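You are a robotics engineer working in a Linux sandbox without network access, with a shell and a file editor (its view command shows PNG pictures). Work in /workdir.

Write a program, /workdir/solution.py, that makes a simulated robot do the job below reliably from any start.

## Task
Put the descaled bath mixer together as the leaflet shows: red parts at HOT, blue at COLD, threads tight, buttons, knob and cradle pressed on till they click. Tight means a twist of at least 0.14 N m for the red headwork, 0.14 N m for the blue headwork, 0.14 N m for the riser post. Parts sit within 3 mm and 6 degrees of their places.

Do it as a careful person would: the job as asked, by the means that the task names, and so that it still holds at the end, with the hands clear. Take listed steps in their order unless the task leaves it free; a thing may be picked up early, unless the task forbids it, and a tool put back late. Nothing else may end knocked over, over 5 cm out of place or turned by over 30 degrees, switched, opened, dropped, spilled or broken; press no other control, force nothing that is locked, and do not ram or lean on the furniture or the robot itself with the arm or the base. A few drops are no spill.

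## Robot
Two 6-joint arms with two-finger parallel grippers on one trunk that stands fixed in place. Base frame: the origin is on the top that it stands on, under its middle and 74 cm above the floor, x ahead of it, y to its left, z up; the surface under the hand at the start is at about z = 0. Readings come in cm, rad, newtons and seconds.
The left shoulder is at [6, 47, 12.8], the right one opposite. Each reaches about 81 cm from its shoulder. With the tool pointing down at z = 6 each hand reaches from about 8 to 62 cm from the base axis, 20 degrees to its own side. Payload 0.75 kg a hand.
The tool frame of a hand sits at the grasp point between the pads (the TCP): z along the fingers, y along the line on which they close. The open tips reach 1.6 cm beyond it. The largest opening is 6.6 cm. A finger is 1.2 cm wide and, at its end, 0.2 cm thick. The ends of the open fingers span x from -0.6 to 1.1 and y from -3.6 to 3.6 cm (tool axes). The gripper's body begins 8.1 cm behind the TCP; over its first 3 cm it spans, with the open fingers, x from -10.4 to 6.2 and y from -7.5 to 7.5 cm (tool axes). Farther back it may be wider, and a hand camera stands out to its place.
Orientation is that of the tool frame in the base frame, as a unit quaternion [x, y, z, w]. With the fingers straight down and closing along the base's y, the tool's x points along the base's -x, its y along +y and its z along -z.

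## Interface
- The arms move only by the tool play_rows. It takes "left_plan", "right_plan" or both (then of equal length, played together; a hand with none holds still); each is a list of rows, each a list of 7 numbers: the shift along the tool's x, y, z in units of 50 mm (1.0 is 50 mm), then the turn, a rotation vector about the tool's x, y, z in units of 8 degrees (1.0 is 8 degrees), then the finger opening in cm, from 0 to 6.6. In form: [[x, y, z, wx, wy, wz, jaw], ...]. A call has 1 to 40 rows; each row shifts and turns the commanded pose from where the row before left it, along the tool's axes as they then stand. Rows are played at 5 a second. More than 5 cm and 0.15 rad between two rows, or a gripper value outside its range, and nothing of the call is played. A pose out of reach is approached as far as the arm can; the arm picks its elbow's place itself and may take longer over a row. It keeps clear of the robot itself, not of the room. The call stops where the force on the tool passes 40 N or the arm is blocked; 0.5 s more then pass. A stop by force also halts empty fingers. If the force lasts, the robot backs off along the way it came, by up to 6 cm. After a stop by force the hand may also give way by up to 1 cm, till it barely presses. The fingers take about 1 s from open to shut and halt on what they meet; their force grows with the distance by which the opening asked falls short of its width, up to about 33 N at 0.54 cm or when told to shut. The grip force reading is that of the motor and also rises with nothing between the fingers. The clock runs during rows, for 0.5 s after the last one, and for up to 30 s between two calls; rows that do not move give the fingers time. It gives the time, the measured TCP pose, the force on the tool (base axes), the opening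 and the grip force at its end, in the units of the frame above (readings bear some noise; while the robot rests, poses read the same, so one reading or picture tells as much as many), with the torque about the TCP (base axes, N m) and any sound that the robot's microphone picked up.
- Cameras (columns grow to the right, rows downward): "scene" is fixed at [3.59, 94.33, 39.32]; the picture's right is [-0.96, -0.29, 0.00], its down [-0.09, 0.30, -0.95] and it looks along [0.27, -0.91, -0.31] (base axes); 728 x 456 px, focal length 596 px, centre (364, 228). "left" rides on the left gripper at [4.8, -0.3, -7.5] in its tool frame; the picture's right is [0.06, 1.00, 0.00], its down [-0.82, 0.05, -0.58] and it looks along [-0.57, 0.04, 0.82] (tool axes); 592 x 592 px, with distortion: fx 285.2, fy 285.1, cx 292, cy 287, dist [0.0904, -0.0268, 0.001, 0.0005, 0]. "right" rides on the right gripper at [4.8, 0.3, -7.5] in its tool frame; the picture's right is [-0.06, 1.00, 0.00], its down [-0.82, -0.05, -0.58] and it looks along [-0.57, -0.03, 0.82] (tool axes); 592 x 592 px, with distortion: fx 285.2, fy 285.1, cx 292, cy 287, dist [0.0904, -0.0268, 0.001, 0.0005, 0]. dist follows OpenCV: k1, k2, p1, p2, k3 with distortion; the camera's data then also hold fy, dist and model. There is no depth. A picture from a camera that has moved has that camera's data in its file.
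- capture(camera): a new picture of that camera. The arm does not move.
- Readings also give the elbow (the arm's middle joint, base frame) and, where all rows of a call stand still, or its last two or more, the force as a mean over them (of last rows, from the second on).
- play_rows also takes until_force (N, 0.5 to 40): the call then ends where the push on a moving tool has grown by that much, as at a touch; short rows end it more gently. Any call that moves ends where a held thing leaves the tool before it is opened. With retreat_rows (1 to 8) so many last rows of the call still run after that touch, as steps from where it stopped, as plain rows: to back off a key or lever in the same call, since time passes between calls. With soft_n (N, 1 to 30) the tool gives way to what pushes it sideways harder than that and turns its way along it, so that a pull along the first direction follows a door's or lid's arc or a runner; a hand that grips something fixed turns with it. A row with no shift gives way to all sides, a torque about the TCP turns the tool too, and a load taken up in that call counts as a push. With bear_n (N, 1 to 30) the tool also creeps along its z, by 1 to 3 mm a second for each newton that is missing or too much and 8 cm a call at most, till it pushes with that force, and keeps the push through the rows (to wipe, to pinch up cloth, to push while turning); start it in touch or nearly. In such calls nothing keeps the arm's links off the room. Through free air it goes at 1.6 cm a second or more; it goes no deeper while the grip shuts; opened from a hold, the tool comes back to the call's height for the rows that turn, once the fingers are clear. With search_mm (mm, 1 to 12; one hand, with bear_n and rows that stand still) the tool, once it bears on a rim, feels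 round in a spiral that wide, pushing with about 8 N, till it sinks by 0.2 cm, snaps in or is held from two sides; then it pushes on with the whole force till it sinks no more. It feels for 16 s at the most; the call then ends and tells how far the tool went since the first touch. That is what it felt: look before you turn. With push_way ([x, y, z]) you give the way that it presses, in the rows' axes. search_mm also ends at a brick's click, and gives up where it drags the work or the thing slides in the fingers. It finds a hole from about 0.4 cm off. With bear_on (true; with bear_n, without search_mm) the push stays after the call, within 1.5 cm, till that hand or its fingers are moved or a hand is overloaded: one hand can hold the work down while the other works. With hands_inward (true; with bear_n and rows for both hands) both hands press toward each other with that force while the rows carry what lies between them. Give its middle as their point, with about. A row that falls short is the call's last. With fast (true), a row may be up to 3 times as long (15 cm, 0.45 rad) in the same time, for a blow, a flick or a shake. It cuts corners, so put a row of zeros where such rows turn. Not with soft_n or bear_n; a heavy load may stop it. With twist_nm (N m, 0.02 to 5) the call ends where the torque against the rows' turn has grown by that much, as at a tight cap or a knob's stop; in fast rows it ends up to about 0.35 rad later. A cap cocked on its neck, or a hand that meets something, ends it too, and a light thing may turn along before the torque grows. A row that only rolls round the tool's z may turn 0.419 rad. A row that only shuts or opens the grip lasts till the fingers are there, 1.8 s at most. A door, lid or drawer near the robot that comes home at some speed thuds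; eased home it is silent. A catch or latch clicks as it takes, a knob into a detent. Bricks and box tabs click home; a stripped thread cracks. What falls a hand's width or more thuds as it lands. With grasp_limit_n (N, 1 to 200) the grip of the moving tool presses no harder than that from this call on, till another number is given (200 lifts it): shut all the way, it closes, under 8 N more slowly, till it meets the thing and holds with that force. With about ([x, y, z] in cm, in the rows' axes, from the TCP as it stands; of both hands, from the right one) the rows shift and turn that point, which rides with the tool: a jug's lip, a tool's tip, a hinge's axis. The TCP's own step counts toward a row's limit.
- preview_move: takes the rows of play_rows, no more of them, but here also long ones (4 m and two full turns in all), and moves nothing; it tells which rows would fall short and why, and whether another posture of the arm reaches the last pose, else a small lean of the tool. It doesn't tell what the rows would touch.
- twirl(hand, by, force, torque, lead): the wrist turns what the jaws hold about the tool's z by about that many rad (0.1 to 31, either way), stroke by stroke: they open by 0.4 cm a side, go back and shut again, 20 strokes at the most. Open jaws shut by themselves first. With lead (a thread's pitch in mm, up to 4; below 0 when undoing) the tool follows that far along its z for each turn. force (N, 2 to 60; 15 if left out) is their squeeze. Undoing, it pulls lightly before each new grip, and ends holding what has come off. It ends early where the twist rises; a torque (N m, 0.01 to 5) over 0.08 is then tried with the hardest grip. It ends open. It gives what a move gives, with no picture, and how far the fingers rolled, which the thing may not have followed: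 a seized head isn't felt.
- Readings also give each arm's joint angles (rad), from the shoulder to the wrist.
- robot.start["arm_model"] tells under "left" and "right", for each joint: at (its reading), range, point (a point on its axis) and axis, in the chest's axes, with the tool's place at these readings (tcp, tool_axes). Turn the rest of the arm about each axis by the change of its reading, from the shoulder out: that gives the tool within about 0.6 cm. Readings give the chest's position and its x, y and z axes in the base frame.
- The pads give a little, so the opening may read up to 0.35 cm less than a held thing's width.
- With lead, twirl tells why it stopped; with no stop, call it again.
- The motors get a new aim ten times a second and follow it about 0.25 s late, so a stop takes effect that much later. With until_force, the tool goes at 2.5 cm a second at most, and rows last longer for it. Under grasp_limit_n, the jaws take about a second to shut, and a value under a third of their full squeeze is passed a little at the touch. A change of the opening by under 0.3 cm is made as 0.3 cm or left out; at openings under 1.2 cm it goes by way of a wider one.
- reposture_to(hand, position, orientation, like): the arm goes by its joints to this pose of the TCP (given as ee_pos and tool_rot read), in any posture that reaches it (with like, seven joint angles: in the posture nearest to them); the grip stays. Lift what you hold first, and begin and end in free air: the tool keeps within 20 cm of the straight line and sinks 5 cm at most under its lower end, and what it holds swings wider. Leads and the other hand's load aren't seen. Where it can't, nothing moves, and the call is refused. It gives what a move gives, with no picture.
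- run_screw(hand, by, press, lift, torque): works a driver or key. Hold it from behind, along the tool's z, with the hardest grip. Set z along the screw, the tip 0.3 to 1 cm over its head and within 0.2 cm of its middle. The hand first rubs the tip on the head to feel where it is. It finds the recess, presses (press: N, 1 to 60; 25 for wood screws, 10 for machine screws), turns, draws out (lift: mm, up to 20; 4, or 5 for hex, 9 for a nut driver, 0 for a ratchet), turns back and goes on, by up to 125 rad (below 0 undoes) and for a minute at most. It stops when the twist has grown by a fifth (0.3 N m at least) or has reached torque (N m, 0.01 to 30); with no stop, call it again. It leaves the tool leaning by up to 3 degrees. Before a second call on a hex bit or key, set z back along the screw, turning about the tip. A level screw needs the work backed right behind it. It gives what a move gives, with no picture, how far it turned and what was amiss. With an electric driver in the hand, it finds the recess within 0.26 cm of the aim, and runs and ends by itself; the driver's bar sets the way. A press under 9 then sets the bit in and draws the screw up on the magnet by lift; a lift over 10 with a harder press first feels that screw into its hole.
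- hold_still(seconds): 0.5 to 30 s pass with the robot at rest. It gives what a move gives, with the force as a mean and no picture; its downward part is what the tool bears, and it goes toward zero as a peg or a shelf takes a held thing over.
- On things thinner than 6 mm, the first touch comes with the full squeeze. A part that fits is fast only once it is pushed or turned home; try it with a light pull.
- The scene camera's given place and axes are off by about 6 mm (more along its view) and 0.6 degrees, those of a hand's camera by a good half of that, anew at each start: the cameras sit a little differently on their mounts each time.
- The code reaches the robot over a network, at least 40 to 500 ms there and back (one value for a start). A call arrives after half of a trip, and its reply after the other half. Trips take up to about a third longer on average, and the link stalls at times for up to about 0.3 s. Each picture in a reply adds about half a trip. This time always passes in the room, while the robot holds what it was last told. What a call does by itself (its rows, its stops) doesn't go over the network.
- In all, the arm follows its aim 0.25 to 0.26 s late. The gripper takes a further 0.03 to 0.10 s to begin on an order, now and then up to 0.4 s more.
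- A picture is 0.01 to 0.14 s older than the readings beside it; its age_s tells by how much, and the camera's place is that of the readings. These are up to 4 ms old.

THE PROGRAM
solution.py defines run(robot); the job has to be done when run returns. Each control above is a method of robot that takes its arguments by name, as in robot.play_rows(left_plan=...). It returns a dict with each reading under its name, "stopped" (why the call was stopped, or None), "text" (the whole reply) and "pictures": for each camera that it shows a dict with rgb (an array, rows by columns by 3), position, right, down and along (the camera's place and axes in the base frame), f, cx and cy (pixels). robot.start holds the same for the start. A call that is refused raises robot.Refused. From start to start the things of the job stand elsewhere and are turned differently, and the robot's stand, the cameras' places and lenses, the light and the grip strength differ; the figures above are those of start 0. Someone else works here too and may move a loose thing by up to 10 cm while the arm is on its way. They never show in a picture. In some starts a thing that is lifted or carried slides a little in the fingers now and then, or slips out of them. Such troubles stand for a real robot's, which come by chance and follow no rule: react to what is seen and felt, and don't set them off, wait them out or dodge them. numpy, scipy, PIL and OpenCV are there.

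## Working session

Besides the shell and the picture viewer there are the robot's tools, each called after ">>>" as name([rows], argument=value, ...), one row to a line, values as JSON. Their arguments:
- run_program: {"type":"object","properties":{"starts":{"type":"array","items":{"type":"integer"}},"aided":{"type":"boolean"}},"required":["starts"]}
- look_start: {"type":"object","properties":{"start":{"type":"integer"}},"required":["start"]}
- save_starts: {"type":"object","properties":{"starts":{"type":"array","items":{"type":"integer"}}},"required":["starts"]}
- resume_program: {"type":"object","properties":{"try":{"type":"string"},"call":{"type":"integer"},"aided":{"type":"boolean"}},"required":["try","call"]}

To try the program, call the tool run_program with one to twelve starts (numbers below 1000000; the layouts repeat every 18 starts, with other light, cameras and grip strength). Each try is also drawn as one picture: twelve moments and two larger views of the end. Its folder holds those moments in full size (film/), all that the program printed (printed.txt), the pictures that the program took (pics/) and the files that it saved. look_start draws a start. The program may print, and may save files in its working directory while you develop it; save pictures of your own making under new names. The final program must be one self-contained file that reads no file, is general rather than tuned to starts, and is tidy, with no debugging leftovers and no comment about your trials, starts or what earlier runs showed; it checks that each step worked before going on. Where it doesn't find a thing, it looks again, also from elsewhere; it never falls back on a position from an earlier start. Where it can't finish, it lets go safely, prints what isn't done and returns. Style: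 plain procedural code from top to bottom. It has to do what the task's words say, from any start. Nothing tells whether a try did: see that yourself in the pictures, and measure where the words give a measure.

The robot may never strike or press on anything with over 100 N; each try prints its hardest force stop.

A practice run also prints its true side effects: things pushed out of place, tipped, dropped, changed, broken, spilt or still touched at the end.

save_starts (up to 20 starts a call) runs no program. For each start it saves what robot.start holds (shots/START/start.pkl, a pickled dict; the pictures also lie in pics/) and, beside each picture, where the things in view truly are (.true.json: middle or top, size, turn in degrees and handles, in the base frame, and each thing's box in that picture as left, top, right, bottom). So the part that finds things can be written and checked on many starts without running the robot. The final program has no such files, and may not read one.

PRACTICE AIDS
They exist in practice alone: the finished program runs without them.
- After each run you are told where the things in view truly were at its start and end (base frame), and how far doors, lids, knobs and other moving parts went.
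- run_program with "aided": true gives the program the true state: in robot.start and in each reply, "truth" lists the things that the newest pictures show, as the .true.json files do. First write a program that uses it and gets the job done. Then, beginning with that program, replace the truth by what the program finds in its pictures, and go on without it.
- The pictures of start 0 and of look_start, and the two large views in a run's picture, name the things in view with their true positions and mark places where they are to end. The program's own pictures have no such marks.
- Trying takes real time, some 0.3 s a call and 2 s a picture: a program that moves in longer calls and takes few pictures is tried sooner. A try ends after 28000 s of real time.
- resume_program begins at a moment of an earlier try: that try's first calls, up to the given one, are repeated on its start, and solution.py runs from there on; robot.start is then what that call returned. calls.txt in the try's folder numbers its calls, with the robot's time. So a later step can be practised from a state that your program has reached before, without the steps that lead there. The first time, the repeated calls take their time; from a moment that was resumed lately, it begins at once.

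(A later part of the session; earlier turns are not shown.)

```bash
cd /workdir && ls && cat src/p7_plan.py && cat t_fall.py
```

```text
__pycache__
a.txt
b.txt
base0.py
bench.py
boot.py
build.py
col.pkl
crops.py
crops2.py
dev0.py
devhook.py
e1.py
e2.py
e3.py
e4.py
e5.py
e6.py
ed.py
errm.py
find0.txt
find1.txt
find4.txt
find5.txt
fing.pkl
fr.py
gt.py
held.pkl
held3_0.pkl
held3_1.pkl
held_0.pkl
held_1.pkl
inst_button.pkl
inst_cradle.pkl
inst_handle.pkl
inst_handset.pkl
inst_headwork.pkl
inst_jumper.pkl
inst_knob.pkl
inst_mixer.pkl
inst_piston.pkl
inst_riser.pkl
inst_shroud.pkl
kin.py
kin0.py
lg.sh
lib.py
lint.py
m_dev.py
m_exp.py
m_fric.py
m_map.py
m_survey.py
mats.pkl
mont.py
old
pics
r.sh
refine.py
runs
sfm.py
shots
solution.py
src
st.sh
start0
t_a.py
t_ag.py
t_b.py
t_b2.py
t_b3.py
t_bias.py
t_c.py
t_cal.py
t_cloud.py
t_col.py
t_col2.py
t_e.py
t_end.py
t_fall.py
t_find.py
t_find2.py
t_fing.py
t_fing2.py
t_fing3.py
t_fol.py
t_force.py
t_fr.py
t_grip.py
t_grp.py
t_h.py
t_held0.py
t_held1.py
t_held2.py
t_held3.py
t_held4.py
t_held5.py
t_hs.py
t_knob.py
t_knob2.py
t_leaf.py
t_lr.py
t_map.py
t_mat.py
t_peg.py
t_plan.py
t_plan2.py
t_rank.py
t_rank0.py
t_rank2.py
t_reach.py
t_rect.py
t_t.py
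t_tw.py
t_v.py
t_x.py
tab.py
v


# ---------------------------------------------------------------- planning
# A grip is the pose of the tool in the frame of the part that it holds.
# A goal is a place on the mixer or a pose on the table.

PAD = vec(0.25, 0, 0.8)
TIP = vec(0.33, 0, 1.6)
BACK_OFF = vec(-1.5, 0, -2.5)

# The ways to hold each part: a point between the pads, the part's axis there, its width, the tool's turns round
# that axis (first, step), the least and the most that the tool may lean to it, and how much less good that hold is.
HOLDS = {
    "piston": [(z * UP, UP, 1.6, (0, 15), (0, 110), 0) for z in (2.5, 2.9)],
    "jumper": [(z * UP, UP, 0.6, (0, 15), (0, 130), 0) for z in (2.0, 2.6)]
    + [(0.3 * UP, UP, 1.8, (0, 15), (40, 130), 0.5), (vec(-0.1, 0, 1.4), EYE[1], 3.1, (166, 180), (70, 110), 3)],
    "headwork": [(1.5 * UP, UP, 2.8, (0, 30), (0, 110), 0), (1.8 * UP, UP, 2.8, (0, 30), (0, 110), 0),
                 (3.1 * UP, UP, 1.84, (0, 15), (0, 90), 1), (4.4 * UP, UP, 0.8, (0, 15), (0, 110), 2)],
    "shroud": [(1.3 * UP, UP, 4.0, (0, 15), (0, 180), 0)],
    "handle": [(1.5 * UP, UP, 2.2, (45, 90), (0, 20), 0)]
    + [(rot_z(k * np.pi / 2) @ vec(1.9, 0, 1.2), rot_z(k * np.pi / 2)[:, 0], 0.9, (0, 180), (30, 150), 5) for k in range(4)],
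    "knob": [(1.4 * UP, UP, 2.1, (0, 15), (0, 180), 0)],
    "button": [(z * UP, UP, 2.1, (0, 15), (0, 180), 0) for z in (0.8, 1.1)],
    "riser": [(z * UP, UP, 1.4, (0, 15), (0, 110), 0) for z in (4.4, 6.0)],
    "cradle": [(1.3 * UP, UP, 1.8, (0, 180), (0, 40), 0), (0.8 * UP, UP, 1.8, (0, 30), (50, 180), 1.5)],
    "handset": [(vec(-0.8, 0, 0), EYE[0], 2.2, (0, 10), (50, 130), 0)]}


def box_points(low, high, step):
    axes = [np.linspace(a, b, int((b - a) / step + 0.99) + 1) for a, b in zip(low, high)]
    return np.stack(np.meshgrid(*axes), -1).reshape(-1, 3)


FINGER = np.vstack([box_points((np.interp(back, (-1.6, 7), (-0.16, -3.2)), np.interp(back, (-1.6, 7), (0, 0.8)), -back),
                               (np.interp(back, (-1.6, 7), (0.83, 2.9)), np.interp(back, (-1.6, 4.4), (0.15, 2.7)), -back),
                               1.3 + 0.3 * back)
                    for back in (-1.6, -1.2, -0.7, -0.1, 0.7, 1.7, 3, 4.4, 6.5)])
PALM = np.vstack([box_points((-4, -7.5, -11.5), (3, 7.5, -8.1), 3.5), box_points((-11.5, -2.2, -13.5), (-5.5, 2.2, -8.3), 3),
                  box_points((4, -1, -10), (6.2, 1, -7.3), 3), box_points((-3.5, -3.5, -23), (3.5, 3.5, -15), 4)])


def cheapest(options):
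    return min(options, key=lambda option: option["cost"], default={"cost": np.inf})


def mixer():
    return next(thing for thing in THINGS if thing["kind"] == "mixer")


def all_but(thing):
    return [other for other in THINGS if other is not thing]


def seat_of(goal, spin=0.0):
    if "pose" in goal:
        return goal["pose"][0], goal["pose"][1] @ rot_z(spin)
    return carry(mixer()["pose"], goal["place"]), levelled(mixer()["pose"][1]) @ rot_z(spin)


def spins_of(kind, goal):
    """The turns about its own axis in which a part may be brought to a goal."""
    count = 24 if goal.get("how") == "screw" else KINDS[kind][1] or 24
    return np.linspace(0, 2 * np.pi, count, endpoint=False)


@lru_cache
def hand_points(opening):
    """Points on the hand, and the distance that each should keep."""
    points = np.vstack([on_finger(FINGER, -1, opening), on_finger(FINGER, 1, opening), PALM])
    return points, np.interp(-points[:, 2], (-1.6, 0, 8), (0.5, 0.6, 2.0))


def laden_points(hand, opening):
    """Points on the hand and on what it holds, and the distance that each should keep."""
    arm, (points, margins) = ARM[hand], hand_points(opening)
    load = carry(inverse(arm["grip"]), arm["held"]["shape"]["centres"][::12]) if arm["held"] else np.zeros((0, 3))
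    return np.vstack([points, load]), np.r_[margins, np.full(len(load), 0.6)]


def backed_off(pose, distance):
    """A tool pose moved as nearly upward as it can be without a finger coming nearer to what lies between them."""
    return shifted(pose, distance * unit(UP - pose[1][:, 1] * pose[1][2, 1]))


def room(poses, points, margins, tree):
    """For each pose, the least share of its margin that a point keeps from the things and the ground."""
    placed = np.array([carry(pose, points) for pose in poses])
    height = placed[..., 2] - ground_height(placed, 0.2)
    distance = tree.query(placed, distance_upper_bound=np.max(margins))[0]
    return np.minimum((np.minimum(distance, 0.35 + np.minimum(height, 3 * height)) / margins).min(1), 1)


def crowding(poses, opening, tree):
    """The cost of how near the hand comes to things at these poses."""
    share = room(poses, *hand_points(opening), tree).min()
    return 6 * (1 - share) + 20 * max(0, 0.55 - share) if share > 0.3 else np.inf


def body_room(hand, q):
    """How far the hand keeps from the robot's mast and from the upper link and the foot of its own arm."""
    shoulder, points = ARM[hand]["shoulder"], carry(forward(hand, q), hand_points(5.0)[0])
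    rods = np.array([6 * UP, vec(-15, 0, 39), 30 * (rot_z(q[0]) @ rot_y(q[1]))[:, 2]])
    offsets = points[:, None] - np.array([0 * UP, 6 * UP, shoulder])
    shares = np.clip((offsets * rods).sum(-1) / (rods ** 2).sum(-1), 0, 1)
    from_foot = np.maximum(norm((points - shoulder)[:, :2]) - 11.2, points[:, 2] - 8.6)
    return min((norm(offsets - shares[..., None] * rods) - vec(4.2, 2.5, 5)).min(), from_foot.min())


def strain(hand, pose):
    """How awkward a tool pose is for the arm; infinite where it cannot be held."""
    arm, q = ARM[hand], joints_for(hand, pose)
    if q is None:
        return np.inf
    bend = q[2] - np.arctan2(arm["upper"][0], arm["upper"][2])
    spare = np.r_[q - arm["low"], arm["high"] - q, q[4] - 0.25, bend - 0.25].min()
    apart = body_room(hand, q) if spare > 0.06 else 0
    if apart < 0.6:
        return np.inf
    stretch = 3 * max(0, 0.7 - bend) + 12 * max(0, 0.55 - bend) + 2 * max(0, 0.7 - q[4])
    return 0.02 / spare + stretch + 0.03 * abs(q[[3, 5]]).sum() + max(0, 2.5 - apart)


def effort(hand, poses):
    """The cost of working at the first of these tool poses by way of the others; what was tried before costs more."""
    position, R = poses[0]
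    again = sum(norm(position - at[0]) < 2.5 and np.trace(R.T @ at[1]) > 2.7 for at in JOB["tried"])
    return max(strain(hand, pose) for pose in poses) + 0.8 * angle(R[:, 2], -UP) + 1.5 * again


def grips_of(kind):
    """Yields each grip of a part, with its cost and a key that is the same for grips that differ only by their turn."""
    for number, (point, axis, width, (first, step), (least, most), cost) in enumerate(HOLDS[kind.split()[-1]]):
        leans = [lean for lean in range(-170, 190, 10) if least <= abs(lean) <= most]
        for shallow, lean, turn in product((0, 0.35), leans, range(first, 360, step)):
            R = swing(UP, axis) @ rot_z(np.radians(turn)) @ rot_y(np.radians(lean)) @ DOWN
            yield {"grip": (point - R @ (PAD + shallow * UP), R), "point": point, "axis": axis, "width": width,
                   "key": (number, shallow, lean), "cost": cost + 3 * shallow}


def alike_poses(thing):
    """The thing's pose, with a round one's y axis level; a piston also the other way round."""
    position, R = thing["pose"]
    if KINDS[thing["kind"]][1] == 0:
        R = rot_z(np.arctan2(R[1, 2], R[0, 2])) @ rot_y(angle(R[:, 2], UP))
    if thing["kind"] == "piston":
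        return [(position, R), chain((position, R), (3.2 * UP, rot_y(np.pi)))]
    return [(position, R)]


def pick_options(thing, things):
    """All ways to take a thing where it lies among these things, the best first."""
    tree, options = solid(things), []
    for pose, option in product(alike_poses(thing), grips_of(thing["kind"])):
        at = chain(pose, option["grip"])
        if at[1][2, 2] > -0.6 or abs(at[1][2, 1]) > 0.72:
            continue
        close, hover = [at, backed_off(at, 1.5)], backed_off(at, 5)
        efforts = {hand: effort(hand, [at, hover]) for hand in HANDS if strain(hand, at) < np.inf}
        if not efforts:
            continue
        cost, spare = crowding(close, option["width"] + 1.5, tree), 1.5
        if cost > 2:
            cost, spare = min((cost, spare), (1.5 + crowding(close, option["width"] + 0.9, tree), 0.9))
        if cost < np.inf:
            cost = max(cost, crowding([hover], OPEN, tree)) + option["cost"] + 1.5 * abs(at[1][2, 1])
            options += [dict(option, cost=cost + efforts[hand], hand=hand, at=at, spare=spare) for hand in efforts]
    return sorted([option for option in options if option["cost"] < np.inf], key=lambda option: option["cost"])


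def release_height(goal, spin, grip, width):
    """How far above its seat a part has to be let go, for the fingers to stay over the ground or the mouth of a bore."""
    if goal["how"] not in ("drop", "lay"):
        return 0.0
    points = hand_points(width)[0]
    tips = carry(grip, points[points[:, 2] > -1]) @ seat_of(goal, spin)[1][2]
    return max(goal["mouth"] + 0.4 - tips.min(), 0)


def put_cost(option, goal, spin, tree, limit=np.inf):
    at = chain(seat_of(goal, spin), option["grip"])
    if carry(at, -10 * UP)[2] < 4 or at[1][2, 2] > 0.4 or abs(at[1][2, 1]) > 0.8:
        return np.inf
    release = release_height(goal, spin, option["grip"], option["width"])
    poses = [shifted(at, release * UP), shifted(at, (goal["clear"] + 0.9) * UP)]
    cost = effort(option["hand"], poses) + release if release < max(goal["mouth"] - 0.4, goal.get("fall", 0.5)) else np.inf
    if cost >= limit:
        return np.inf
    return cost + max(crowding(poses, option["width"] + 1.0, tree), crowding([backed_off(at, 3.5)], OPEN, tree))


def direct_plan(thing, goal, options, limit=np.inf):
    """The best of these ways to hold a thing for bringing it to a goal, with the spin that it has there."""
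    tree, spins, known, best = solid(all_but(thing)), spins_of(thing["kind"], goal), set(), {"cost": np.inf}
    for option in options:
        if option["cost"] < limit and (len(spins) <= 6 or (option["hand"], option["key"]) not in known):
            known.add((option["hand"], option["key"]))
            for spin in spins:
                cost = option["cost"] + put_cost(option, goal, spin, tree, limit - option["cost"])
                if cost < limit:
                    best, limit = dict(option, cost=cost, goal=goal, spin=spin), cost
    return best


def free_spots(thing):
    """Level places with room round them, first those that both hands reach."""
    grid = np.mgrid[14:44:2, -40:41:2, 0:1].reshape(3, -1).T * 1.0
    reach = min(norm(thing["shape"]["centres"][:, :2]).max() + 2.5, 11)
    flat = ground_height(grid, reach - 1.5) == ground_height(grid, 1.5 - reach)
    grid[:, 2] = ground_height(grid)
    others = solid(all_but(thing))
    clear = np.min([others.query(grid + z * UP)[0] for z in (1, 4, 7)], 0)
    far = np.max([norm(grid - ARM[hand]["shoulder"]) for hand in HANDS], 0) - 1.5 * np.minimum(clear, 7)
    spots = []
    for k in np.argsort(far):
        if flat[k] and clear[k] > reach and grid[k, 2] < BOARD_TOP and all(norm(grid[k] - spot) > 7 for spot in spots):
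            spots.append(grid[k])
    return spots


def tipping_tilt(shape):
    """The tilt, in degrees, up to which a shape that is let go falls back onto its foot."""
    foot = shape["centres"][shape["centres"][:, 2] < 0.1]
    return np.degrees(np.arctan2(np.ptp(foot[:, 1]) / 2, abs(np.average(shape["centres"][:, 2], weights=shape["areas"]))))


def relay_plan(thing, goal, options, fall=0.5):
    """A way to set a thing down so that it can then be brought to its goal, or at least lies more nearly upright."""
    (shape, repeats, rests), best = KINDS[thing["kind"]], {"cost": np.inf}
    ways = [(0, 0)] + [(tilt, 0) for tilt in (15, 30) if repeats == 0 and tilt < 0.75 * tipping_tilt(shape)]
    ways += [(tilt, tilt) for tilt in rests if 70 < tilt < 110][:1] + [(tilt, None) for tilt in (25, 50, 75)]
    for (tilt, rest), spot in product(ways, free_spots(thing)[:6]):
        if best["cost"] < (np.inf if rest is None else 7 + rest / 10):
            break
        for yaw in np.arange(0, 6.2 / (1 if tilt else repeats or 8), np.pi / 4):
            turns = [rot_z(yaw) @ rot_x(np.radians(degrees or 0)) for degrees in (tilt, rest)]
            laid, lying = [(spot + resting_origin(shape, R), R) for R in turns]
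            halt = {"pose": laid, "how": "lay", "clear": 0.3 + (fall > 1), "mouth": spot[2] - laid[0][2] - 0.1, "fall": fall}
            first = direct_plan(thing, halt, options, best["cost"] - 1)
            if first["cost"] < best["cost"] - 1:
                there, then = dict(thing, pose=lying), 0 if goal is None else 20
                if goal and rest is not None:
                    then = min(then, direct_plan(thing, goal, pick_options(there, all_but(thing) + [there]))["cost"])
                best = cheapest([best, dict(first, cost=first["cost"] + then + 1)])
    return best


def best_plan(thing, goal, options):
    plan = direct_plan(thing, goal, options) if goal else {"cost": np.inf}
    return cheapest([plan, relay_plan(thing, goal, options)]) if plan["cost"] > 5 and options else plan


def second_plans(hand, goal):
    """Yields plans for a part in the hand whose first plan has failed, in the order in which they are wanted."""
    arm = ARM[hand]
    thing, options = arm["held"], [dict(arm["plan"], grip=arm["grip"], cost=0)]
    back = {"pose": thing["pose"], "how": "lay", "clear": 1.5, "mouth": -np.inf}
    if arm["misses"] > 1:
        yield direct_plan(thing, back, options) if thing["kind"] == "handset" else relay_plan(thing, goal, options)
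    yield best_plan(thing, goal, options)
    if thing["kind"] != "handset":
        yield relay_plan(thing, goal, options, 2.0)
    yield direct_plan(thing, back, options)


def clearing_plan(thing, goal):
    """A way to move a loose neighbour that keeps the hand from a thing."""
    loose = [other for other in all_but(thing) if other["kind"].split()[-1] in HOLDS]
    apart = [cKDTree(points_of(other)).query(points_of(thing))[0].min() for other in loose]
    for other in [loose[k] for k in np.argsort(apart)[:3] if apart[k] < 8]:
        if best_plan(thing, goal, pick_options(thing, all_but(other)))["cost"] < 12:
            plan = best_plan(other, None, pick_options(other, THINGS))
            if plan["cost"] < 8:
                return dict(plan, thing=other)
    return {"cost": np.inf}


def plan_fetch(things, goal):
    """Which thing to take up next and how, on the way to having one of these at the goal."""
    options = [pick_options(thing, THINGS) for thing in things]
    plan = cheapest(dict(direct_plan(thing, goal, ways), thing=thing) for thing, ways in zip(things, options))
    if plan["cost"] > 5:
        plan = cheapest(dict(best_plan(thing, goal, ways), thing=thing) for thing, ways in zip(things, options))
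    if plan["cost"] > 13:
        plan = cheapest([plan] + [clearing_plan(thing, goal) for thing in things])
    return plan


def lifted(hand, q, steps):
    """Joint readings with the hand raised by some steps: from the shoulder, or up and outward where it is near that."""
    pose = forward(hand, q)
    out = (pose[0] - ARM[hand]["shoulder"]) * vec(1, 1, 0)
    moved_out = solve(hand, shifted(pose, steps * 2.5 * (UP + unit(out)))) if norm(out) < 28 else None
    return q - vec(0, 0.08 * steps, 0, 0, 0, 0) if moved_out is None or abs(moved_out - q).max() > 1.2 else moved_out


def travel(hand, pose, jaw=None):
    """Takes the tool to a pose, lifting the arm as far as the way needs."""
    arm, start, goal = ARM[hand], ARM[hand]["q"], joints_for(hand, pose)
    if goal is None:
        raise Setback("a pose is out of reach")
    points, margins = laden_points(hand, arm["opening"] if jaw is None else jaw)
    tree, ends, best = solid(all_but(arm["held"])), (tool(hand), pose), {"cost": np.inf}
    for up, down in sorted(product(range(7), range(7)), key=sum):
        corners = [start, lifted(hand, start, up), lifted(hand, goal, down), goal]
        legs = [joint_line(hand, a, b) for a, b in zip(corners, corners[1:])]
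        path = np.array([start] + sum(legs, []))
        path = np.vstack([path[1:-1], (path[1:] + path[:-1]) / 2])
        poses = [true_tool(hand, q, arm["play"]) for q in path]
        away = np.array([min(norm(on[0] - end[0]) + 3 * norm(norm(on[1] - end[1])) for end in ends) for on in poses])
        share = room(poses, points, margins + np.minimum(0.3 * away, 1.5)[:, None], tree)[away > 1]
        share = min(share.min(initial=1), min(body_room(hand, q) / min(1 + far, 3) for q, far in zip(path, away)))
        best = cheapest([best, {"cost": 0.03 * (up + down) + 4 * (1 - share), "legs": legs}])
        if best["cost"] <= 0.03 * (up + down + 1):
            break
    dbg("travel", hand, best["cost"], level=1 if best["cost"] > 1.5 else 2)  #DEV
    follow(hand, sum([leg + leg[-1:] for leg in best["legs"] if abs(leg[-1] - start).max() > 1e-6], []) or [goal], jaw)


def park(hand):
    """Takes a hand to its own side, out of the other's way."""
    pose = vec(22, 46 * np.sign(ARM[hand]["shoulder"][1]), 24), DOWN
    if abs(joints_for(hand, pose) - ARM[hand]["q"]).max() < 0.2:
        return
    if THINGS:
        travel(hand, pose)
    else:
        follow(hand, joint_line(hand, ARM[hand]["q"], joints_for(hand, pose)))


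def work_with(hand):
    park(HANDS[1 - HANDS.index(hand)])
"""planner chain for dropped parts: t_fall.py N kind:tilt ..."""
from lib import *
RUNS=[f.split('/')[1] for f in sorted(glob.glob('runs/01[68]*/dbg.txt'))]
def rest_of(shape,R):
    c=np.average(shape['centres'],0,shape['areas']); P=shape['quads'].reshape(-1,3)-c; h=lambda R:-(P@R[2]).min()
    for step in (0.05,0.01):
        while True:
            N=min([rot(step*np.r_[w,0])@R for w in circle(24)],key=h)
            if h(N)>=h(R)-1e-4: break
            R=N
    return R
def state_for(run,kind):
    L=open(f'runs/{run}/dbg.txt').read().splitlines(); l=[x for x in L if '] PLAN '+kind in x]
    return load_snap(run,int(l[0].split()[0][1:])) if l else None
def lay(t,p,R):
    R=rest_of(t['shape'],R); p=p*vec(1,1,0); t['pose']=(p+ground_height(p)*UP+resting_origin(t['shape'],R),R); set_on_ground(t)
if __name__=='__main__':
 for spec in sys.argv[2:]:
  kind,tilt=spec.split(':'); kind=kind.replace('_',' '); rng=np.random.default_rng(1)
  for i in range(int(sys.argv[1])):
    run=RUNS[rng.integers(len(RUNS))]; goal=state_for(run,kind)
    if not goal: continue
    JOB['tried']=[]; t=[t for t in THINGS if t['kind']==kind][0]; tr=solid(all_but(t)); a=middle_of(t); b=seat_of(goal)[0]
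    while True:
        p=a+(b-a)*rng.random()+np.r_[rng.uniform(-12,8),rng.uniform(-8,8),0]; lay(t,p,rot_z(rng.uniform(0,6.28))@rot_x(rad(float(tilt)))); P=points_of(t)
        if tr.query(P)[0].min()>0.5 and (P[:,2]-ground_height(P)).min()>-0.05: break
    out=[]; t0=time.process_time(); m=middle_of(t).round(); d=tr.query(P)[0].min()
    for it in range(4):
        p=plan_fetch([t],goal); txt='t%d %.1f'%(deg(angle(t['pose'][1][:,2],UP)),p['cost'])
        if p['cost']==np.inf or 'place' in p['goal']: out.append(txt); break
        x=p['thing']; s=seat_of(p['goal'],p['spin']); out.append(txt+' %s%s>%d'%(x['kind']*(x is not t),p['key'],round(deg(angle(s[1][:,2],UP))))); lay(x,middle_of(dict(x,pose=s)),s[1])
    print(kind,run[9:],m,'d%.1f'%d,' | '.join(out),'%.0fs'%(time.process_time()-t0),'' if p['cost']<np.inf and 'place' in p['goal'] else 'FAIL',flush=True)
```

```bash
cd /workdir && cat src/p9_job.py
```

```text
# ---------------------------------------------------------------- the job
# For each step: the part, where it comes to rest on the mixer, how far above that it is clear of the mixer,
# how far above that it has to be in line, and what makes it fast.  A step that comes twice is checked again.

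HOT, COLD = -9, 9
STEPS = [{"kind": kind, "place": vec(*place), "clear": clear, "mouth": mouth, "how": how}
         for kind, place, clear, mouth, how in (
             ("piston", (0, 0, 7.2), 1.9, 1.88, "drop"),
             ("jumper", (HOT, 0, 6.9), 1.6, 1.57, "drop"),
             ("jumper", (COLD, 0, 6.9), 1.6, 1.57, "drop"),
             ("red headwork", (HOT, 0, 8.27), 1.65, 1.63, "screw"),
             ("blue headwork", (COLD, 0, 8.27), 1.65, 1.63, "screw"),
             ("shroud", (HOT, 0, 8.55), 6.0, 3.15, "set"),
             ("shroud", (COLD, 0, 8.55), 6.0, 3.15, "set"),
             ("handle", (HOT, 0, 11.6), 2.9, 2.9, "set"),
             ("handle", (COLD, 0, 11.6), 2.9, 2.9, "set"),
             ("knob", (0, -5.6, 8.2), 1.0, 1.0, "press"),
             ("red button", (HOT, 0, 13.6), 0.9, 0.9, "press"),
             ("handle", (HOT, 0, 11.6), 2.9, 2.9, "set"),
             ("blue button", (COLD, 0, 13.6), 0.9, 0.9, "press"),
             ("handle", (COLD, 0, 11.6), 2.9, 2.9, "set"),
             ("riser", (0, 0, 8.75), 1.7, 0.75, "screw"),
             ("cradle", (0, 0, 17.8), 1.2, 1.15, "press"),
             ("handset", (0.28, 0, 20.9), 2.5, 1.1, "set"))]
THREAD_DEPTH, THREAD_PITCH = 0.53, 0.18
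AMPLE_TWIST, ENOUGH_TWIST = 0.34, 0.235

# The fingertips' height on a part and its width there: first for running it down, last for making it tight.
SCREW_HOLDS = {"headwork": [(1.15, 2.8)], "riser": [(3.4, 1.4), (1.05, 3.5)]}


def grasp(plan):
    """Takes hold of a part."""
    thing, hand, grip = plan["thing"], plan["hand"], plan["grip"]
    arm, opening = ARM[hand], plan["width"] + plan["spare"]
    JOB["tried"].append(plan["at"])
    work_with(hand)
    travel(hand, backed_off(plan["at"], 5), OPEN)
    on_thing = chain(inverse(thing["pose"]), plan["at"])
    sight_loose(thing, look(hand))
    tell(None, thing, "take")  #DEV
    at = chain(thing["pose"], on_thing)
    slide(hand, backed_off(at, 2.5), jaw=opening, rest=2)
    for enough in (0.15, 0.25, 0.4):
        miss = slide(hand, at, free=False)
        if norm(miss) < enough or miss[2] > 0.7:
            break
    dbg("at part", 10 * miss, arm["force"])  #DEV
    if norm(miss) > 0.4:
        raise Setback("something is in the fingers' way")
    position, R = chain(inverse(tool(hand)), chain(at, inverse(grip)))
    set_jaw(hand, 0)
    dbg("opening", arm["opening"])  #DEV
    if not max(plan["width"] - 0.6, 0.25) < arm["opening"] < plan["width"] + 0.45:
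        set_jaw(hand, opening)
        thing["lost"] = True
        raise Setback("the fingers did not shut on the part")
    centre, axis = position + R @ plan["point"], R @ plan["axis"]
    R = swing(axis, axis * vec(1, 0, 1)) @ R
    grip = inverse((centre * vec(1, 0, 1) - R @ plan["point"], R))
    arm.update(held=thing, plan=plan, grip=grip, squeezed=arm["opening"], misses=0)


def take(things, goal):
    """Takes up one of these parts, or first what is in its way, and lifts it clear."""
    plan = plan_fetch(things, goal)
    dbg("PLAN", goal["kind"], plan["cost"], *([] if plan["cost"] == np.inf else [plan["thing"]["kind"], "direct" if "place" in plan["goal"] else "relay", plan["hand"], plan["key"], middle_of(plan["thing"])]))  #DEV
    if plan["cost"] == np.inf:
        things[0]["lost"] = True
        raise Setback(f"there is no way to take the {goal['kind']}")
    grasp(plan)
    rise(plan["hand"], 7 if plan["thing"]["pose"][0][2] > 6 else 4)


def bring(hand, seat, height, **manner):
    """Moves the held part to a height over its seat; tells by how much it misses that."""
    slide(hand, chain(shifted(seat, height * UP), ARM[hand]["grip"]), **manner)
    miss = held_pose(hand)[0] - seat[0] - height * UP
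    dbg("bring %.2f" % height, 10 * miss, ARM[hand]["force"])  #DEV
    return miss


def sight_work(hand, goal, anew=False):
    view = look(hand)
    sight_held(hand, view)
    if "place" in goal:
        sight_mixer(view, anew)


def check_grip(hand, goal, spin):
    """Makes sure that the held part, as it now sits in the fingers, can still be brought to its goal."""
    arm = ARM[hand]
    if put_cost(dict(arm["plan"], grip=arm["grip"]), goal, spin, solid(all_but(arm["held"]))) == np.inf:
        raise Setback("the part has moved in the fingers")


def check_upright(hand):
    if angle(held_pose(hand)[1][:, 2], UP) > 0.2:
        raise Setback("the part has tipped in the fingers")


def lower(hand, goal, spin):
    """Lowers the held part onto its seat.  Where it meets a rim, it is tried again at the likeliest place left."""
    arm = ARM[hand]
    spots = box_points((-0.45, -0.45, 0), (0.45, 0.45, 0), 0.05)
    passes = np.exp(-(norm(spots[:, None] - spots) / 0.13) ** 4)
    belief = np.exp(-0.5 * (norm(spots) / 0.11) ** 2) + 0.08 * np.exp(-0.5 * (norm(spots) / 0.25) ** 2)
    rim, aim, odds = goal["mouth"], np.zeros(3), belief
    stem = mixer()["pose"][1] @ JOB.get(("stem", *goal["place"][:2]), np.zeros(3))
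    for peck in range(9):
        seat, floor = seat_of(goal, spin), release_height(goal, spin, arm["grip"], arm["plan"]["width"])
        for _ in range(2):
            if norm(bring(hand, shifted(seat, aim + stem * (rim > 1)), rim + 0.35) / vec(0.09, 0.09, 0.3)) < 1:
                break
        first, last = max(rim - 0.45, floor - 0.3), floor - 0.3 * (floor == 0)
        for height in np.linspace(first, last, int(max(first - last, 0) / 0.8 + 0.9) + 1):
            miss = bring(hand, shifted(seat, aim + stem * (height > 1)), height, step=0.3, free=False)
            if miss[2] > 0.65 or miss[2] > 0.15 and arm["force"][2] > 6:
                break
        level = height + miss[2]
        if level < floor + (0.15 + 0.06 * peck if goal["how"] == "screw" else 0.4):
            return
        tell(hand, arm["held"], "blocked at %.2f" % level)  #DEV
        tried = (aim + miss) * vec(1, 1, 0)
        odds = (odds if abs(level - rim) < 0.6 else belief) * (1 - 0.9 * np.exp(-(norm(spots - tried) / 0.13) ** 4))
        bring(hand, shifted(seat, tried + stem * (level > 1)), level + 0.4)
        sight_work(hand, goal)
        check_upright(hand)
        check_grip(hand, goal, spin)
        rim, aim = level, spots[(passes @ odds).argmax()]
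    arm["misses"] += 1
    raise Setback(f"the {goal['kind']} does not go onto its seat")


def press_down(hand, point, forces):
    """Presses harder and harder until something clicks."""
    start = tool(hand)[0]
    for force in forces:
        if JOB["clicks"] or norm(tool(hand)[0] - start) > 0.6:
            break
        push(hand, -force * UP, point)
        dbg("push", force, 10 * (tool(hand)[0] - start), ARM[hand]["force"])  #DEV


def let_go(hand):
    """Opens the fingers as far as there is room, and lifts them off the part."""
    arm = ARM[hand]
    tree, width = solid(all_but(arm["held"])), arm["plan"]["width"]
    relax(hand)
    arm["held"]["pose"], arm["held"] = held_pose(hand), None
    set_jaw(hand, next((opening for opening in (OPEN, width + 2) if crowding([tool(hand)], opening, tree) < 0.5), width + 1))
    rise(hand, 3.5)
    if arm["jaw"] < OPEN:
        set_jaw(hand, OPEN)


def put(hand, goal, spin):
    """Brings the held part to a goal, lets go of it and looks where it then is."""
    arm = ARM[hand]
    thing, hover = arm["held"], chain(shifted(seat_of(goal, spin), (goal["clear"] + 0.9) * UP), arm["grip"])
    backs = [hover[1] @ BACK_OFF * share for share in (1, 0.5)]
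    poses = [shifted(hover, np.r_[back[:2], max(back[2], 0.7)]) for back in backs] + [shifted(hover, 0.7 * UP)]
    travel(hand, next((pose for pose in poses if strain(hand, pose) < np.inf), hover))
    sight_work(hand, goal, anew=True)
    JOB["tried"].append(chain(seat_of(goal, spin), arm["grip"]))
    check_grip(hand, goal, spin)
    bring(hand, seat_of(goal, spin), goal["clear"] + 0.9)
    if "pose" in goal:
        floor = release_height(goal, spin, arm["grip"], arm["plan"]["width"])
        for height in (0.3, -0.1 if floor else -0.25):
            bring(hand, seat_of(goal, spin), floor + height, step=0.3, free=False)
        thing["lost"] = True
        return let_go(hand)
    sight_work(hand, goal)
    JOB["clicks"] = 0
    lower(hand, goal, spin)
    if goal["how"] == "press" and tool(hand)[1][2, 2] < -0.85:
        press_down(hand, held_pose(hand)[0], (12,) if KINDS[thing["kind"]][1] else (12, 18, 24))
    if goal["how"] == "press" and not JOB["clicks"]:
        relax(hand)
        sight_held(hand, look(hand))
        check_upright(hand)
    let_go(hand)
    sight_seated(thing, goal, look(hand))
    if thing["kind"] == "handset":
        find_again(thing)


def sight_seated(thing, goal, view, depth=0.0):
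    """Looks at a part that should be on its seat, or that much deeper."""
    tell(None, thing, "seated")  #DEV
    sight_mixer(view)
    seat = seat_of(goal)[0] - depth * UP, levelled(thing["pose"][1])
    sight_part(thing, view, [seat, thing["pose"]], [0.12, 0.12, 0.15, 0.04, 0.04, 0.06])


def is_seated(thing, goal):
    position, R = chain(inverse(seat_of(goal)), thing["pose"])
    height = position[2] - np.clip(position[2], -THREAD_DEPTH * (goal["how"] == "screw"), 0.12 * (goal["how"] == "drop"))
    tries = min(len(JOB["tried"]), 8)
    limits = vec(0.15 + 0.015 * tries if thing["kind"] == "handset" else 0.27, 0.3, 0.05 + 0.005 * tries + 0.1 / size_of(thing))
    dbg("seat?", position, np.degrees([angle(R[:, 2], UP), out_of_line(thing, goal)]))  #DEV
    clicked = goal["how"] == "press" and JOB["clicks"]
    return (vec(norm(position[:2]), abs(height), angle(R[:, 2], UP)) < limits * (2 if clicked else 1)).all()


def out_of_line(thing, goal):
    """How far a part with arms is turned about its own axis from the nearest way in which it is to stand."""
    R, period = seat_of(goal)[1].T @ thing["pose"][1], 2 * np.pi / len(spins_of(thing["kind"], goal))
    return ((np.arctan2(R[1, 0], R[0, 0]) + period / 2) % period - period / 2) * (period > 1)


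def turn_into_line(thing, goal):
    """Turns a part on its seat."""
    tree, options = solid(all_but(thing)), []
    for option in pick_options(thing, THINGS):
        hand, end = option["hand"], chain(chain(thing["pose"], (0 * UP, rot_z(-out_of_line(thing, goal)))), option["grip"])
        if strain(hand, end) < np.inf and abs(joints_for(hand, end) - joints_for(hand, option["at"])).max() < 2:
            cost = option["cost"] + strain(hand, end) + crowding([end], option["width"] + 1, tree)
            options.append(dict(option, cost=cost + 0.01 * norm(tool(hand)[0] - end[0]), thing=thing, goal=goal, spin=0))
    plan = cheapest(options)
    dbg("TURN", thing["kind"], plan["cost"], np.degrees(out_of_line(thing, goal)))  #DEV
    if plan["cost"] == np.inf:
        raise Setback(f"there is no way to turn the {thing['kind']}")
    hand = plan["hand"]
    grasp(plan)
    sight_work(hand, goal, anew=True)
    thing["pose"] = held_pose(hand)
    slide(hand, chain(chain(thing["pose"], (0 * UP, rot_z(-out_of_line(thing, goal)))), ARM[hand]["grip"]), free=False)
    let_go(hand)
    sight_seated(thing, goal, look(hand))


def press(thing, goal):
    """Presses a part home with the shut fingertips."""
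    tree, points, options = solid(THINGS), thing["shape"]["centres"], []
    top = points[norm(points[:, :2]) < 0.5, 2].max()
    hover = points[:, 2].max() - top + 2
    for hand, yaw, lean in product(HANDS, np.arange(12) * np.pi / 6, (0, 0.2, 0.4, 0.6)):
        R = rot_z(yaw) @ rot_x(lean) @ DOWN
        at = seat_of(goal)[0] + top * UP - R @ TIP, R
        cost = effort(hand, [at, shifted(at, hover * UP)]) + 3 * lean + crowding([shifted(at, 0.6 * UP)], 0, tree)
        options.append({"cost": cost + 0.01 * norm(gap(tool(hand), at) * vec(1, 1, 1, 5, 5, 5)), "hand": hand, "at": at})
    plan = cheapest(options)
    dbg("PRESS", plan["cost"], plan["hand"], plan["at"][1][:, 2])  #DEV
    if plan["cost"] == np.inf:
        raise Setback("the part's top is out of reach")
    hand, R = plan["hand"], plan["at"][1]
    JOB["tried"].append(plan["at"])
    work_with(hand)
    travel(hand, shifted(plan["at"], hover * UP), OPEN)
    sight_seated(thing, goal, look(hand))
    at = seat_of(goal)[0] + top * UP - R @ TIP, R
    set_jaw(hand, 0)
    slide(hand, shifted(at, 0.8 * UP))
    for height in (0.3, -0.3):
        slide(hand, shifted(at, height * UP), step=0.3, free=height > 0)
    press_down(hand, at[0] + R @ TIP, (16, 22, 27, 31, 35))
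    relax(hand)
    rise(hand, hover + 0.5)
    set_jaw(hand, OPEN)
    sight_seated(thing, goal, look(hand))


def roll(hand, by, step=0.29, **options):
    """Turns the last joint alone."""
    turns = [*np.linspace(0, by, int(abs(by) / step) + 2)[1:], by]
    return send(hand, [commanded(hand) + vec(0, 0, 0, 0, 0, turn) for turn in turns], **options)


def screwing_plan(thing, goal):
    """The hand that screws a part down, and the readings of its last joint between which it has room."""
    height, width = SCREW_HOLDS[thing["kind"].split()[-1]][0]
    tree, options, turns = solid(all_but(thing)), [], np.arange(-11, 12) * np.pi / 12
    for hand in HANDS:
        q = joints_for(hand, (seat_of(goal)[0] + (height + TIP[2]) * UP, DOWN))
        if q is not None:
            poses = [true_tool(hand, np.r_[q[:5], turn], ARM[hand]["play"]) for turn in turns]
            free = room(poses, *hand_points(width + 1.5), tree) > 0.6
            for count, first in product((21, 17, 13, 9, 5), range(len(turns))):
                if free[first:first + count + 1].sum() > count:
                    cost = strain(hand, poses[first]) + 8 / count + 0.01 * norm(tool(hand)[0] - poses[0][0])
                    options.append({"cost": cost, "hand": hand, "at": poses[first], "ends": turns[[first, first + count]]})
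    return cheapest(options)


def twist(hand):
    """The torque, in N m, with which the wrist turns a thread in."""
    return -ARM[hand]["torque"] @ forward(hand, ARM[hand]["q"])[1][:, 2]


def tighten(hand, end, width):
    """Turns on in small steps till the twist is ample; gives the most twist that lasted for two of them."""
    arm, twists = ARM[hand], [0, 0]
    while len(twists) < 30 and arm["q"][5] < end and arm["opening"] > width - 0.45 and min(twists[-2:]) < AMPLE_TWIST:
        roll(hand, 0.035 if twists[-1] < AMPLE_TWIST else 0.012)
        twists.append(twist(hand))
        if len(twists) > 7 and np.median(twists[-5:]) < 0.12:
            break
    dbg("twist", arm["q"][5], arm["opening"], [round(100 * t) for t in twists[2:]], arm["force"])  #DEV
    return max(map(min, twists, twists[1:]))


def turn_in(hand, thing, goal, first, last):
    """Turns the part under the hand in, stroke by stroke; gives the twist that it was made tight with."""
    arm, holds = ARM[hand], SCREW_HOLDS[thing["kind"].split()[-1]]
    across = thing["pose"][1][:, 1] @ tool(hand)[1]
    flats, turned, twists, snug = arm["q"][5] + np.arctan2(-across[0], across[1]), 0, [0], False
    for _ in range(int(32 / (last - first)) + 6):
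        height, width = holds[-1 if snug else 0]
        set_jaw(hand, width + 1.3)
        if snug:
            slide(hand, shifted(tool(hand), 0.4 * UP))
        roll(hand, first + (flats - first) % (np.pi / 3) - arm["q"][5])
        sight_mixer(look(hand))
        sunk = THREAD_DEPTH if snug else min(turned / 2 / np.pi * THREAD_PITCH, THREAD_DEPTH)
        at = seat_of(goal)[0] + (height + TIP[2] - sunk) * UP, levelled(tool(hand)[1] @ DOWN) @ DOWN
        if norm(slide(hand, at, step=0.6, free=not snug) / vec(0.1, 0.1, 1 if snug else 0.25)) > 1:
            slide(hand, at, free=not snug)
        set_jaw(hand, 0)
        dbg("stroke", 10 * (tool(hand)[0] - at[0]), arm["opening"], twist(hand), arm["force"])  #DEV
        if arm["opening"] < width - 0.6:
            break
        slide(hand, shifted(tool(hand), -(0.3 if snug else 0.1) * UP), free=False)
        stroke = last - arm["q"][5]
        ran = roll(hand, stroke, 0.09 if snug or turned + stroke > 17 else 0.29, twist_nm=0.12)
        dbg("rolled", ran, stroke - last + arm["q"][5], 10 * (tool(hand)[0] - at[0]), arm["opening"], twist(hand), arm["force"])  #DEV
        if (not ran or twist(hand) > 0.14) and (height, width) == holds[-1]:
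            twists.append(tighten(hand, last + 0.1, width))
        if twists[-1] >= AMPLE_TWIST or sum(vec(*twists) > ENOUGH_TWIST) >= 3:
            break
        flats, turned = arm["q"][5], turned + stroke - last + arm["q"][5]
        snug = len(holds) > 1 and (snug or not ran or turned > 22)
    relax(hand)
    set_jaw(hand, width + 1.3)
    return max(twists)


def screw(thing, goal):
    """Screws a part down; tells whether it got tight."""
    plan = screwing_plan(thing, goal)
    if plan["cost"] == np.inf:
        raise Setback("the thread is out of reach")
    hand = plan["hand"]
    dbg("SCREW", hand, plan["cost"], plan["ends"])  #DEV
    work_with(hand)
    travel(hand, true_tool(hand, lifted(hand, joints_for(hand, plan["at"]), 1), ARM[hand]["play"]), OPEN)
    sight_seated(thing, goal, look(hand))
    reached = turn_in(hand, thing, goal, *plan["ends"])
    rise(hand, 3.5)
    set_jaw(hand, OPEN)
    sight_seated(thing, goal, look(hand), THREAD_DEPTH)
    return reached > ENOUGH_TWIST and (thing["pose"][0] - seat_of(goal)[0])[2] < 0.3 - THREAD_DEPTH


def deliver(hand, goal):
    """Brings the held part to the goal, or sets it down where it can be taken up better."""
    arm = ARM[hand]
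    thing, plan = arm["held"], arm["plan"]
    if plan.pop("thing", None) is None:
        arm["misses"] += 1
        plans = second_plans(hand, goal if thing["kind"] == goal.get("kind") else None)
        plan = next((plan for plan in plans if plan["cost"] < np.inf), {"cost": np.inf})
        dbg("REPLAN", plan["cost"], "place" in plan.get("goal", ()))  #DEV
    if plan["cost"] == np.inf:
        raise Setback(f"there is no way to set the {thing['kind']} down")
    put(hand, plan["goal"], plan["spin"])


def make_fast(thing, goal):
    """Does the next thing that a part on its seat needs; tells whether that was the last."""
    askew, turnable = abs(out_of_line(thing, goal)), KINDS[thing["kind"]][1] > 1 and not JOB["clicks"] and JOB["turns"] < 5
    if turnable and askew > (0.035 if goal["how"] == "press" else 0.055) + 0.008 * JOB["turns"]:
        JOB["turns"] += 1
        turn_into_line(thing, goal)
    elif goal["how"] == "press" and not JOB["clicks"]:
        press(thing, goal)
    elif goal["how"] != "screw" or screw(thing, goal):
        if askew > np.radians(6):
            print(f"Not done: the {thing['kind']} stands {np.degrees(askew):.0f} degrees askew.")
        join_to_mixer(thing, goal)
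        return True
    return False


def advance(goal):
    """Does the next thing that a step needs; tells whether the step is then done."""
    lost = [thing for thing in [mixer()] + THINGS if thing.get("lost")]
    holding = [hand for hand in HANDS if ARM[hand]["held"]]
    things = [thing for thing in THINGS if thing["kind"] == goal["kind"]]
    begun = [thing for thing in things if norm(thing["pose"][0] - seat_of(goal)[0]) < 4]
    if lost:
        find_again(lost[0])
    elif holding:
        deliver(holding[0], goal)
    elif tuple(goal["place"]) in JOB["fitted"]:
        check_again(goal)
    elif not things:
        find([goal["kind"]], look_all_over() + look_all_over(), *TABLE)
    elif begun and is_seated(begun[0], goal):
        return make_fast(begun[0], goal)
    elif begun and not begun[0].get("just found"):
        find_again(begun[0])
    else:
        take(begun or things, goal)
    return False


def reshape_mixer():
    mixer()["shape"] = joined(KINDS["mixer"][0], *[moved(KINDS[kind][0], pose) for kind, pose in JOB["fitted"].values()])


def join_to_mixer(thing, goal):
    """Makes a part that is in place a piece of the mixer's shape."""
    position, R = chain(inverse(mixer()["pose"]), thing["pose"])
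    place = goal["place"] - THREAD_DEPTH * (goal["how"] == "screw") * UP
    offset = 0.6 * (position - place) * vec(1, 1, 0) * (goal["kind"] == "jumper")
    JOB["stem", place[0], place[1]] = offset
    JOB["fitted"][tuple(goal["place"])] = thing["kind"], (place + offset, levelled(R))
    THINGS[:] = all_but(thing)
    reshape_mixer()


def check_again(goal):
    """Makes a part that was put in place earlier a thing of its own again, and looks at it."""
    kind, pose = JOB["fitted"].pop(tuple(goal["place"]))
    reshape_mixer()
    THINGS.append(new_thing(kind, chain(mixer()["pose"], pose)))
    sight_seated(THINGS[-1], goal, look(min(HANDS, key=lambda hand: norm(tool(hand)[0] - seat_of(goal)[0]))))


def withdraw():
    """After a setback, notes a part that has slipped out, and lifts the hand that was at work."""
    for hand in HANDS:
        arm = ARM[hand]
        if arm["held"] and arm["opening"] < arm["squeezed"] / 2:
            arm["held"].update(pose=held_pose(hand), lost=True)
            arm["held"] = None
        below = [shifted(tool(hand), -depth * UP) for depth in np.arange(0, 3.1, 0.75)]
        if room(below, *laden_points(hand, arm["opening"]), solid(all_but(arm["held"]))).min() < 1:
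            if not arm["held"] and arm["jaw"] < arm["opening"]:
                set_jaw(hand, arm["opening"] + 1)
            rise(hand, 6.5 if arm["held"] else 4)


def install(goal):
    """Works at a step until it is done; gives what keeps it from being done, if anything."""
    JOB.update(tried=[], clicks=0, turns=0)
    searches, trouble, upset = JOB["searches"], "it could not be made fast", False
    for _ in range(24):
        snapshot(goal)  #DEV
        if JOB["searches"] > searches + 5:
            return "a thing was not found"
        try:
            if upset:
                upset = False
                withdraw()
            if advance(goal):
                return None
        except Setback as setback:
            dbg("SETBACK", setback)  #DEV
            trouble, upset = str(setback), True
    return trouble


def clear_hands():
    """Sets down what is still held and takes both hands away."""
    for hand in HANDS:
        for _ in range(3):
            try:
                withdraw()
                if ARM[hand]["held"]:
                    ARM[hand]["plan"].pop("thing", None)
                    deliver(hand, {})
                park(hand)
                break
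            except Setback as setback:
                print("While clearing the hands:", setback)


def run(robot):
    begin(robot)
    todo = list(STEPS)
    try:
        trouble = resume(todo) and None if RESUME else None if survey() else "the mixer was not found"  #DEV
        """  #DEV
        trouble = None if survey() else "the mixer was not found"
        """  #DEV
    except Setback as setback:
        trouble = str(setback)
    while todo and not trouble:
        trouble = install(todo[0])
        todo = todo if trouble else todo[1:]
        dbg("DONE", len(STEPS) - len(todo), trouble)  #DEV
    if THINGS:
        clear_hands()
    if todo:
        print(f"Not done ({trouble}):", ", ".join(step["kind"] for step in todo))
```

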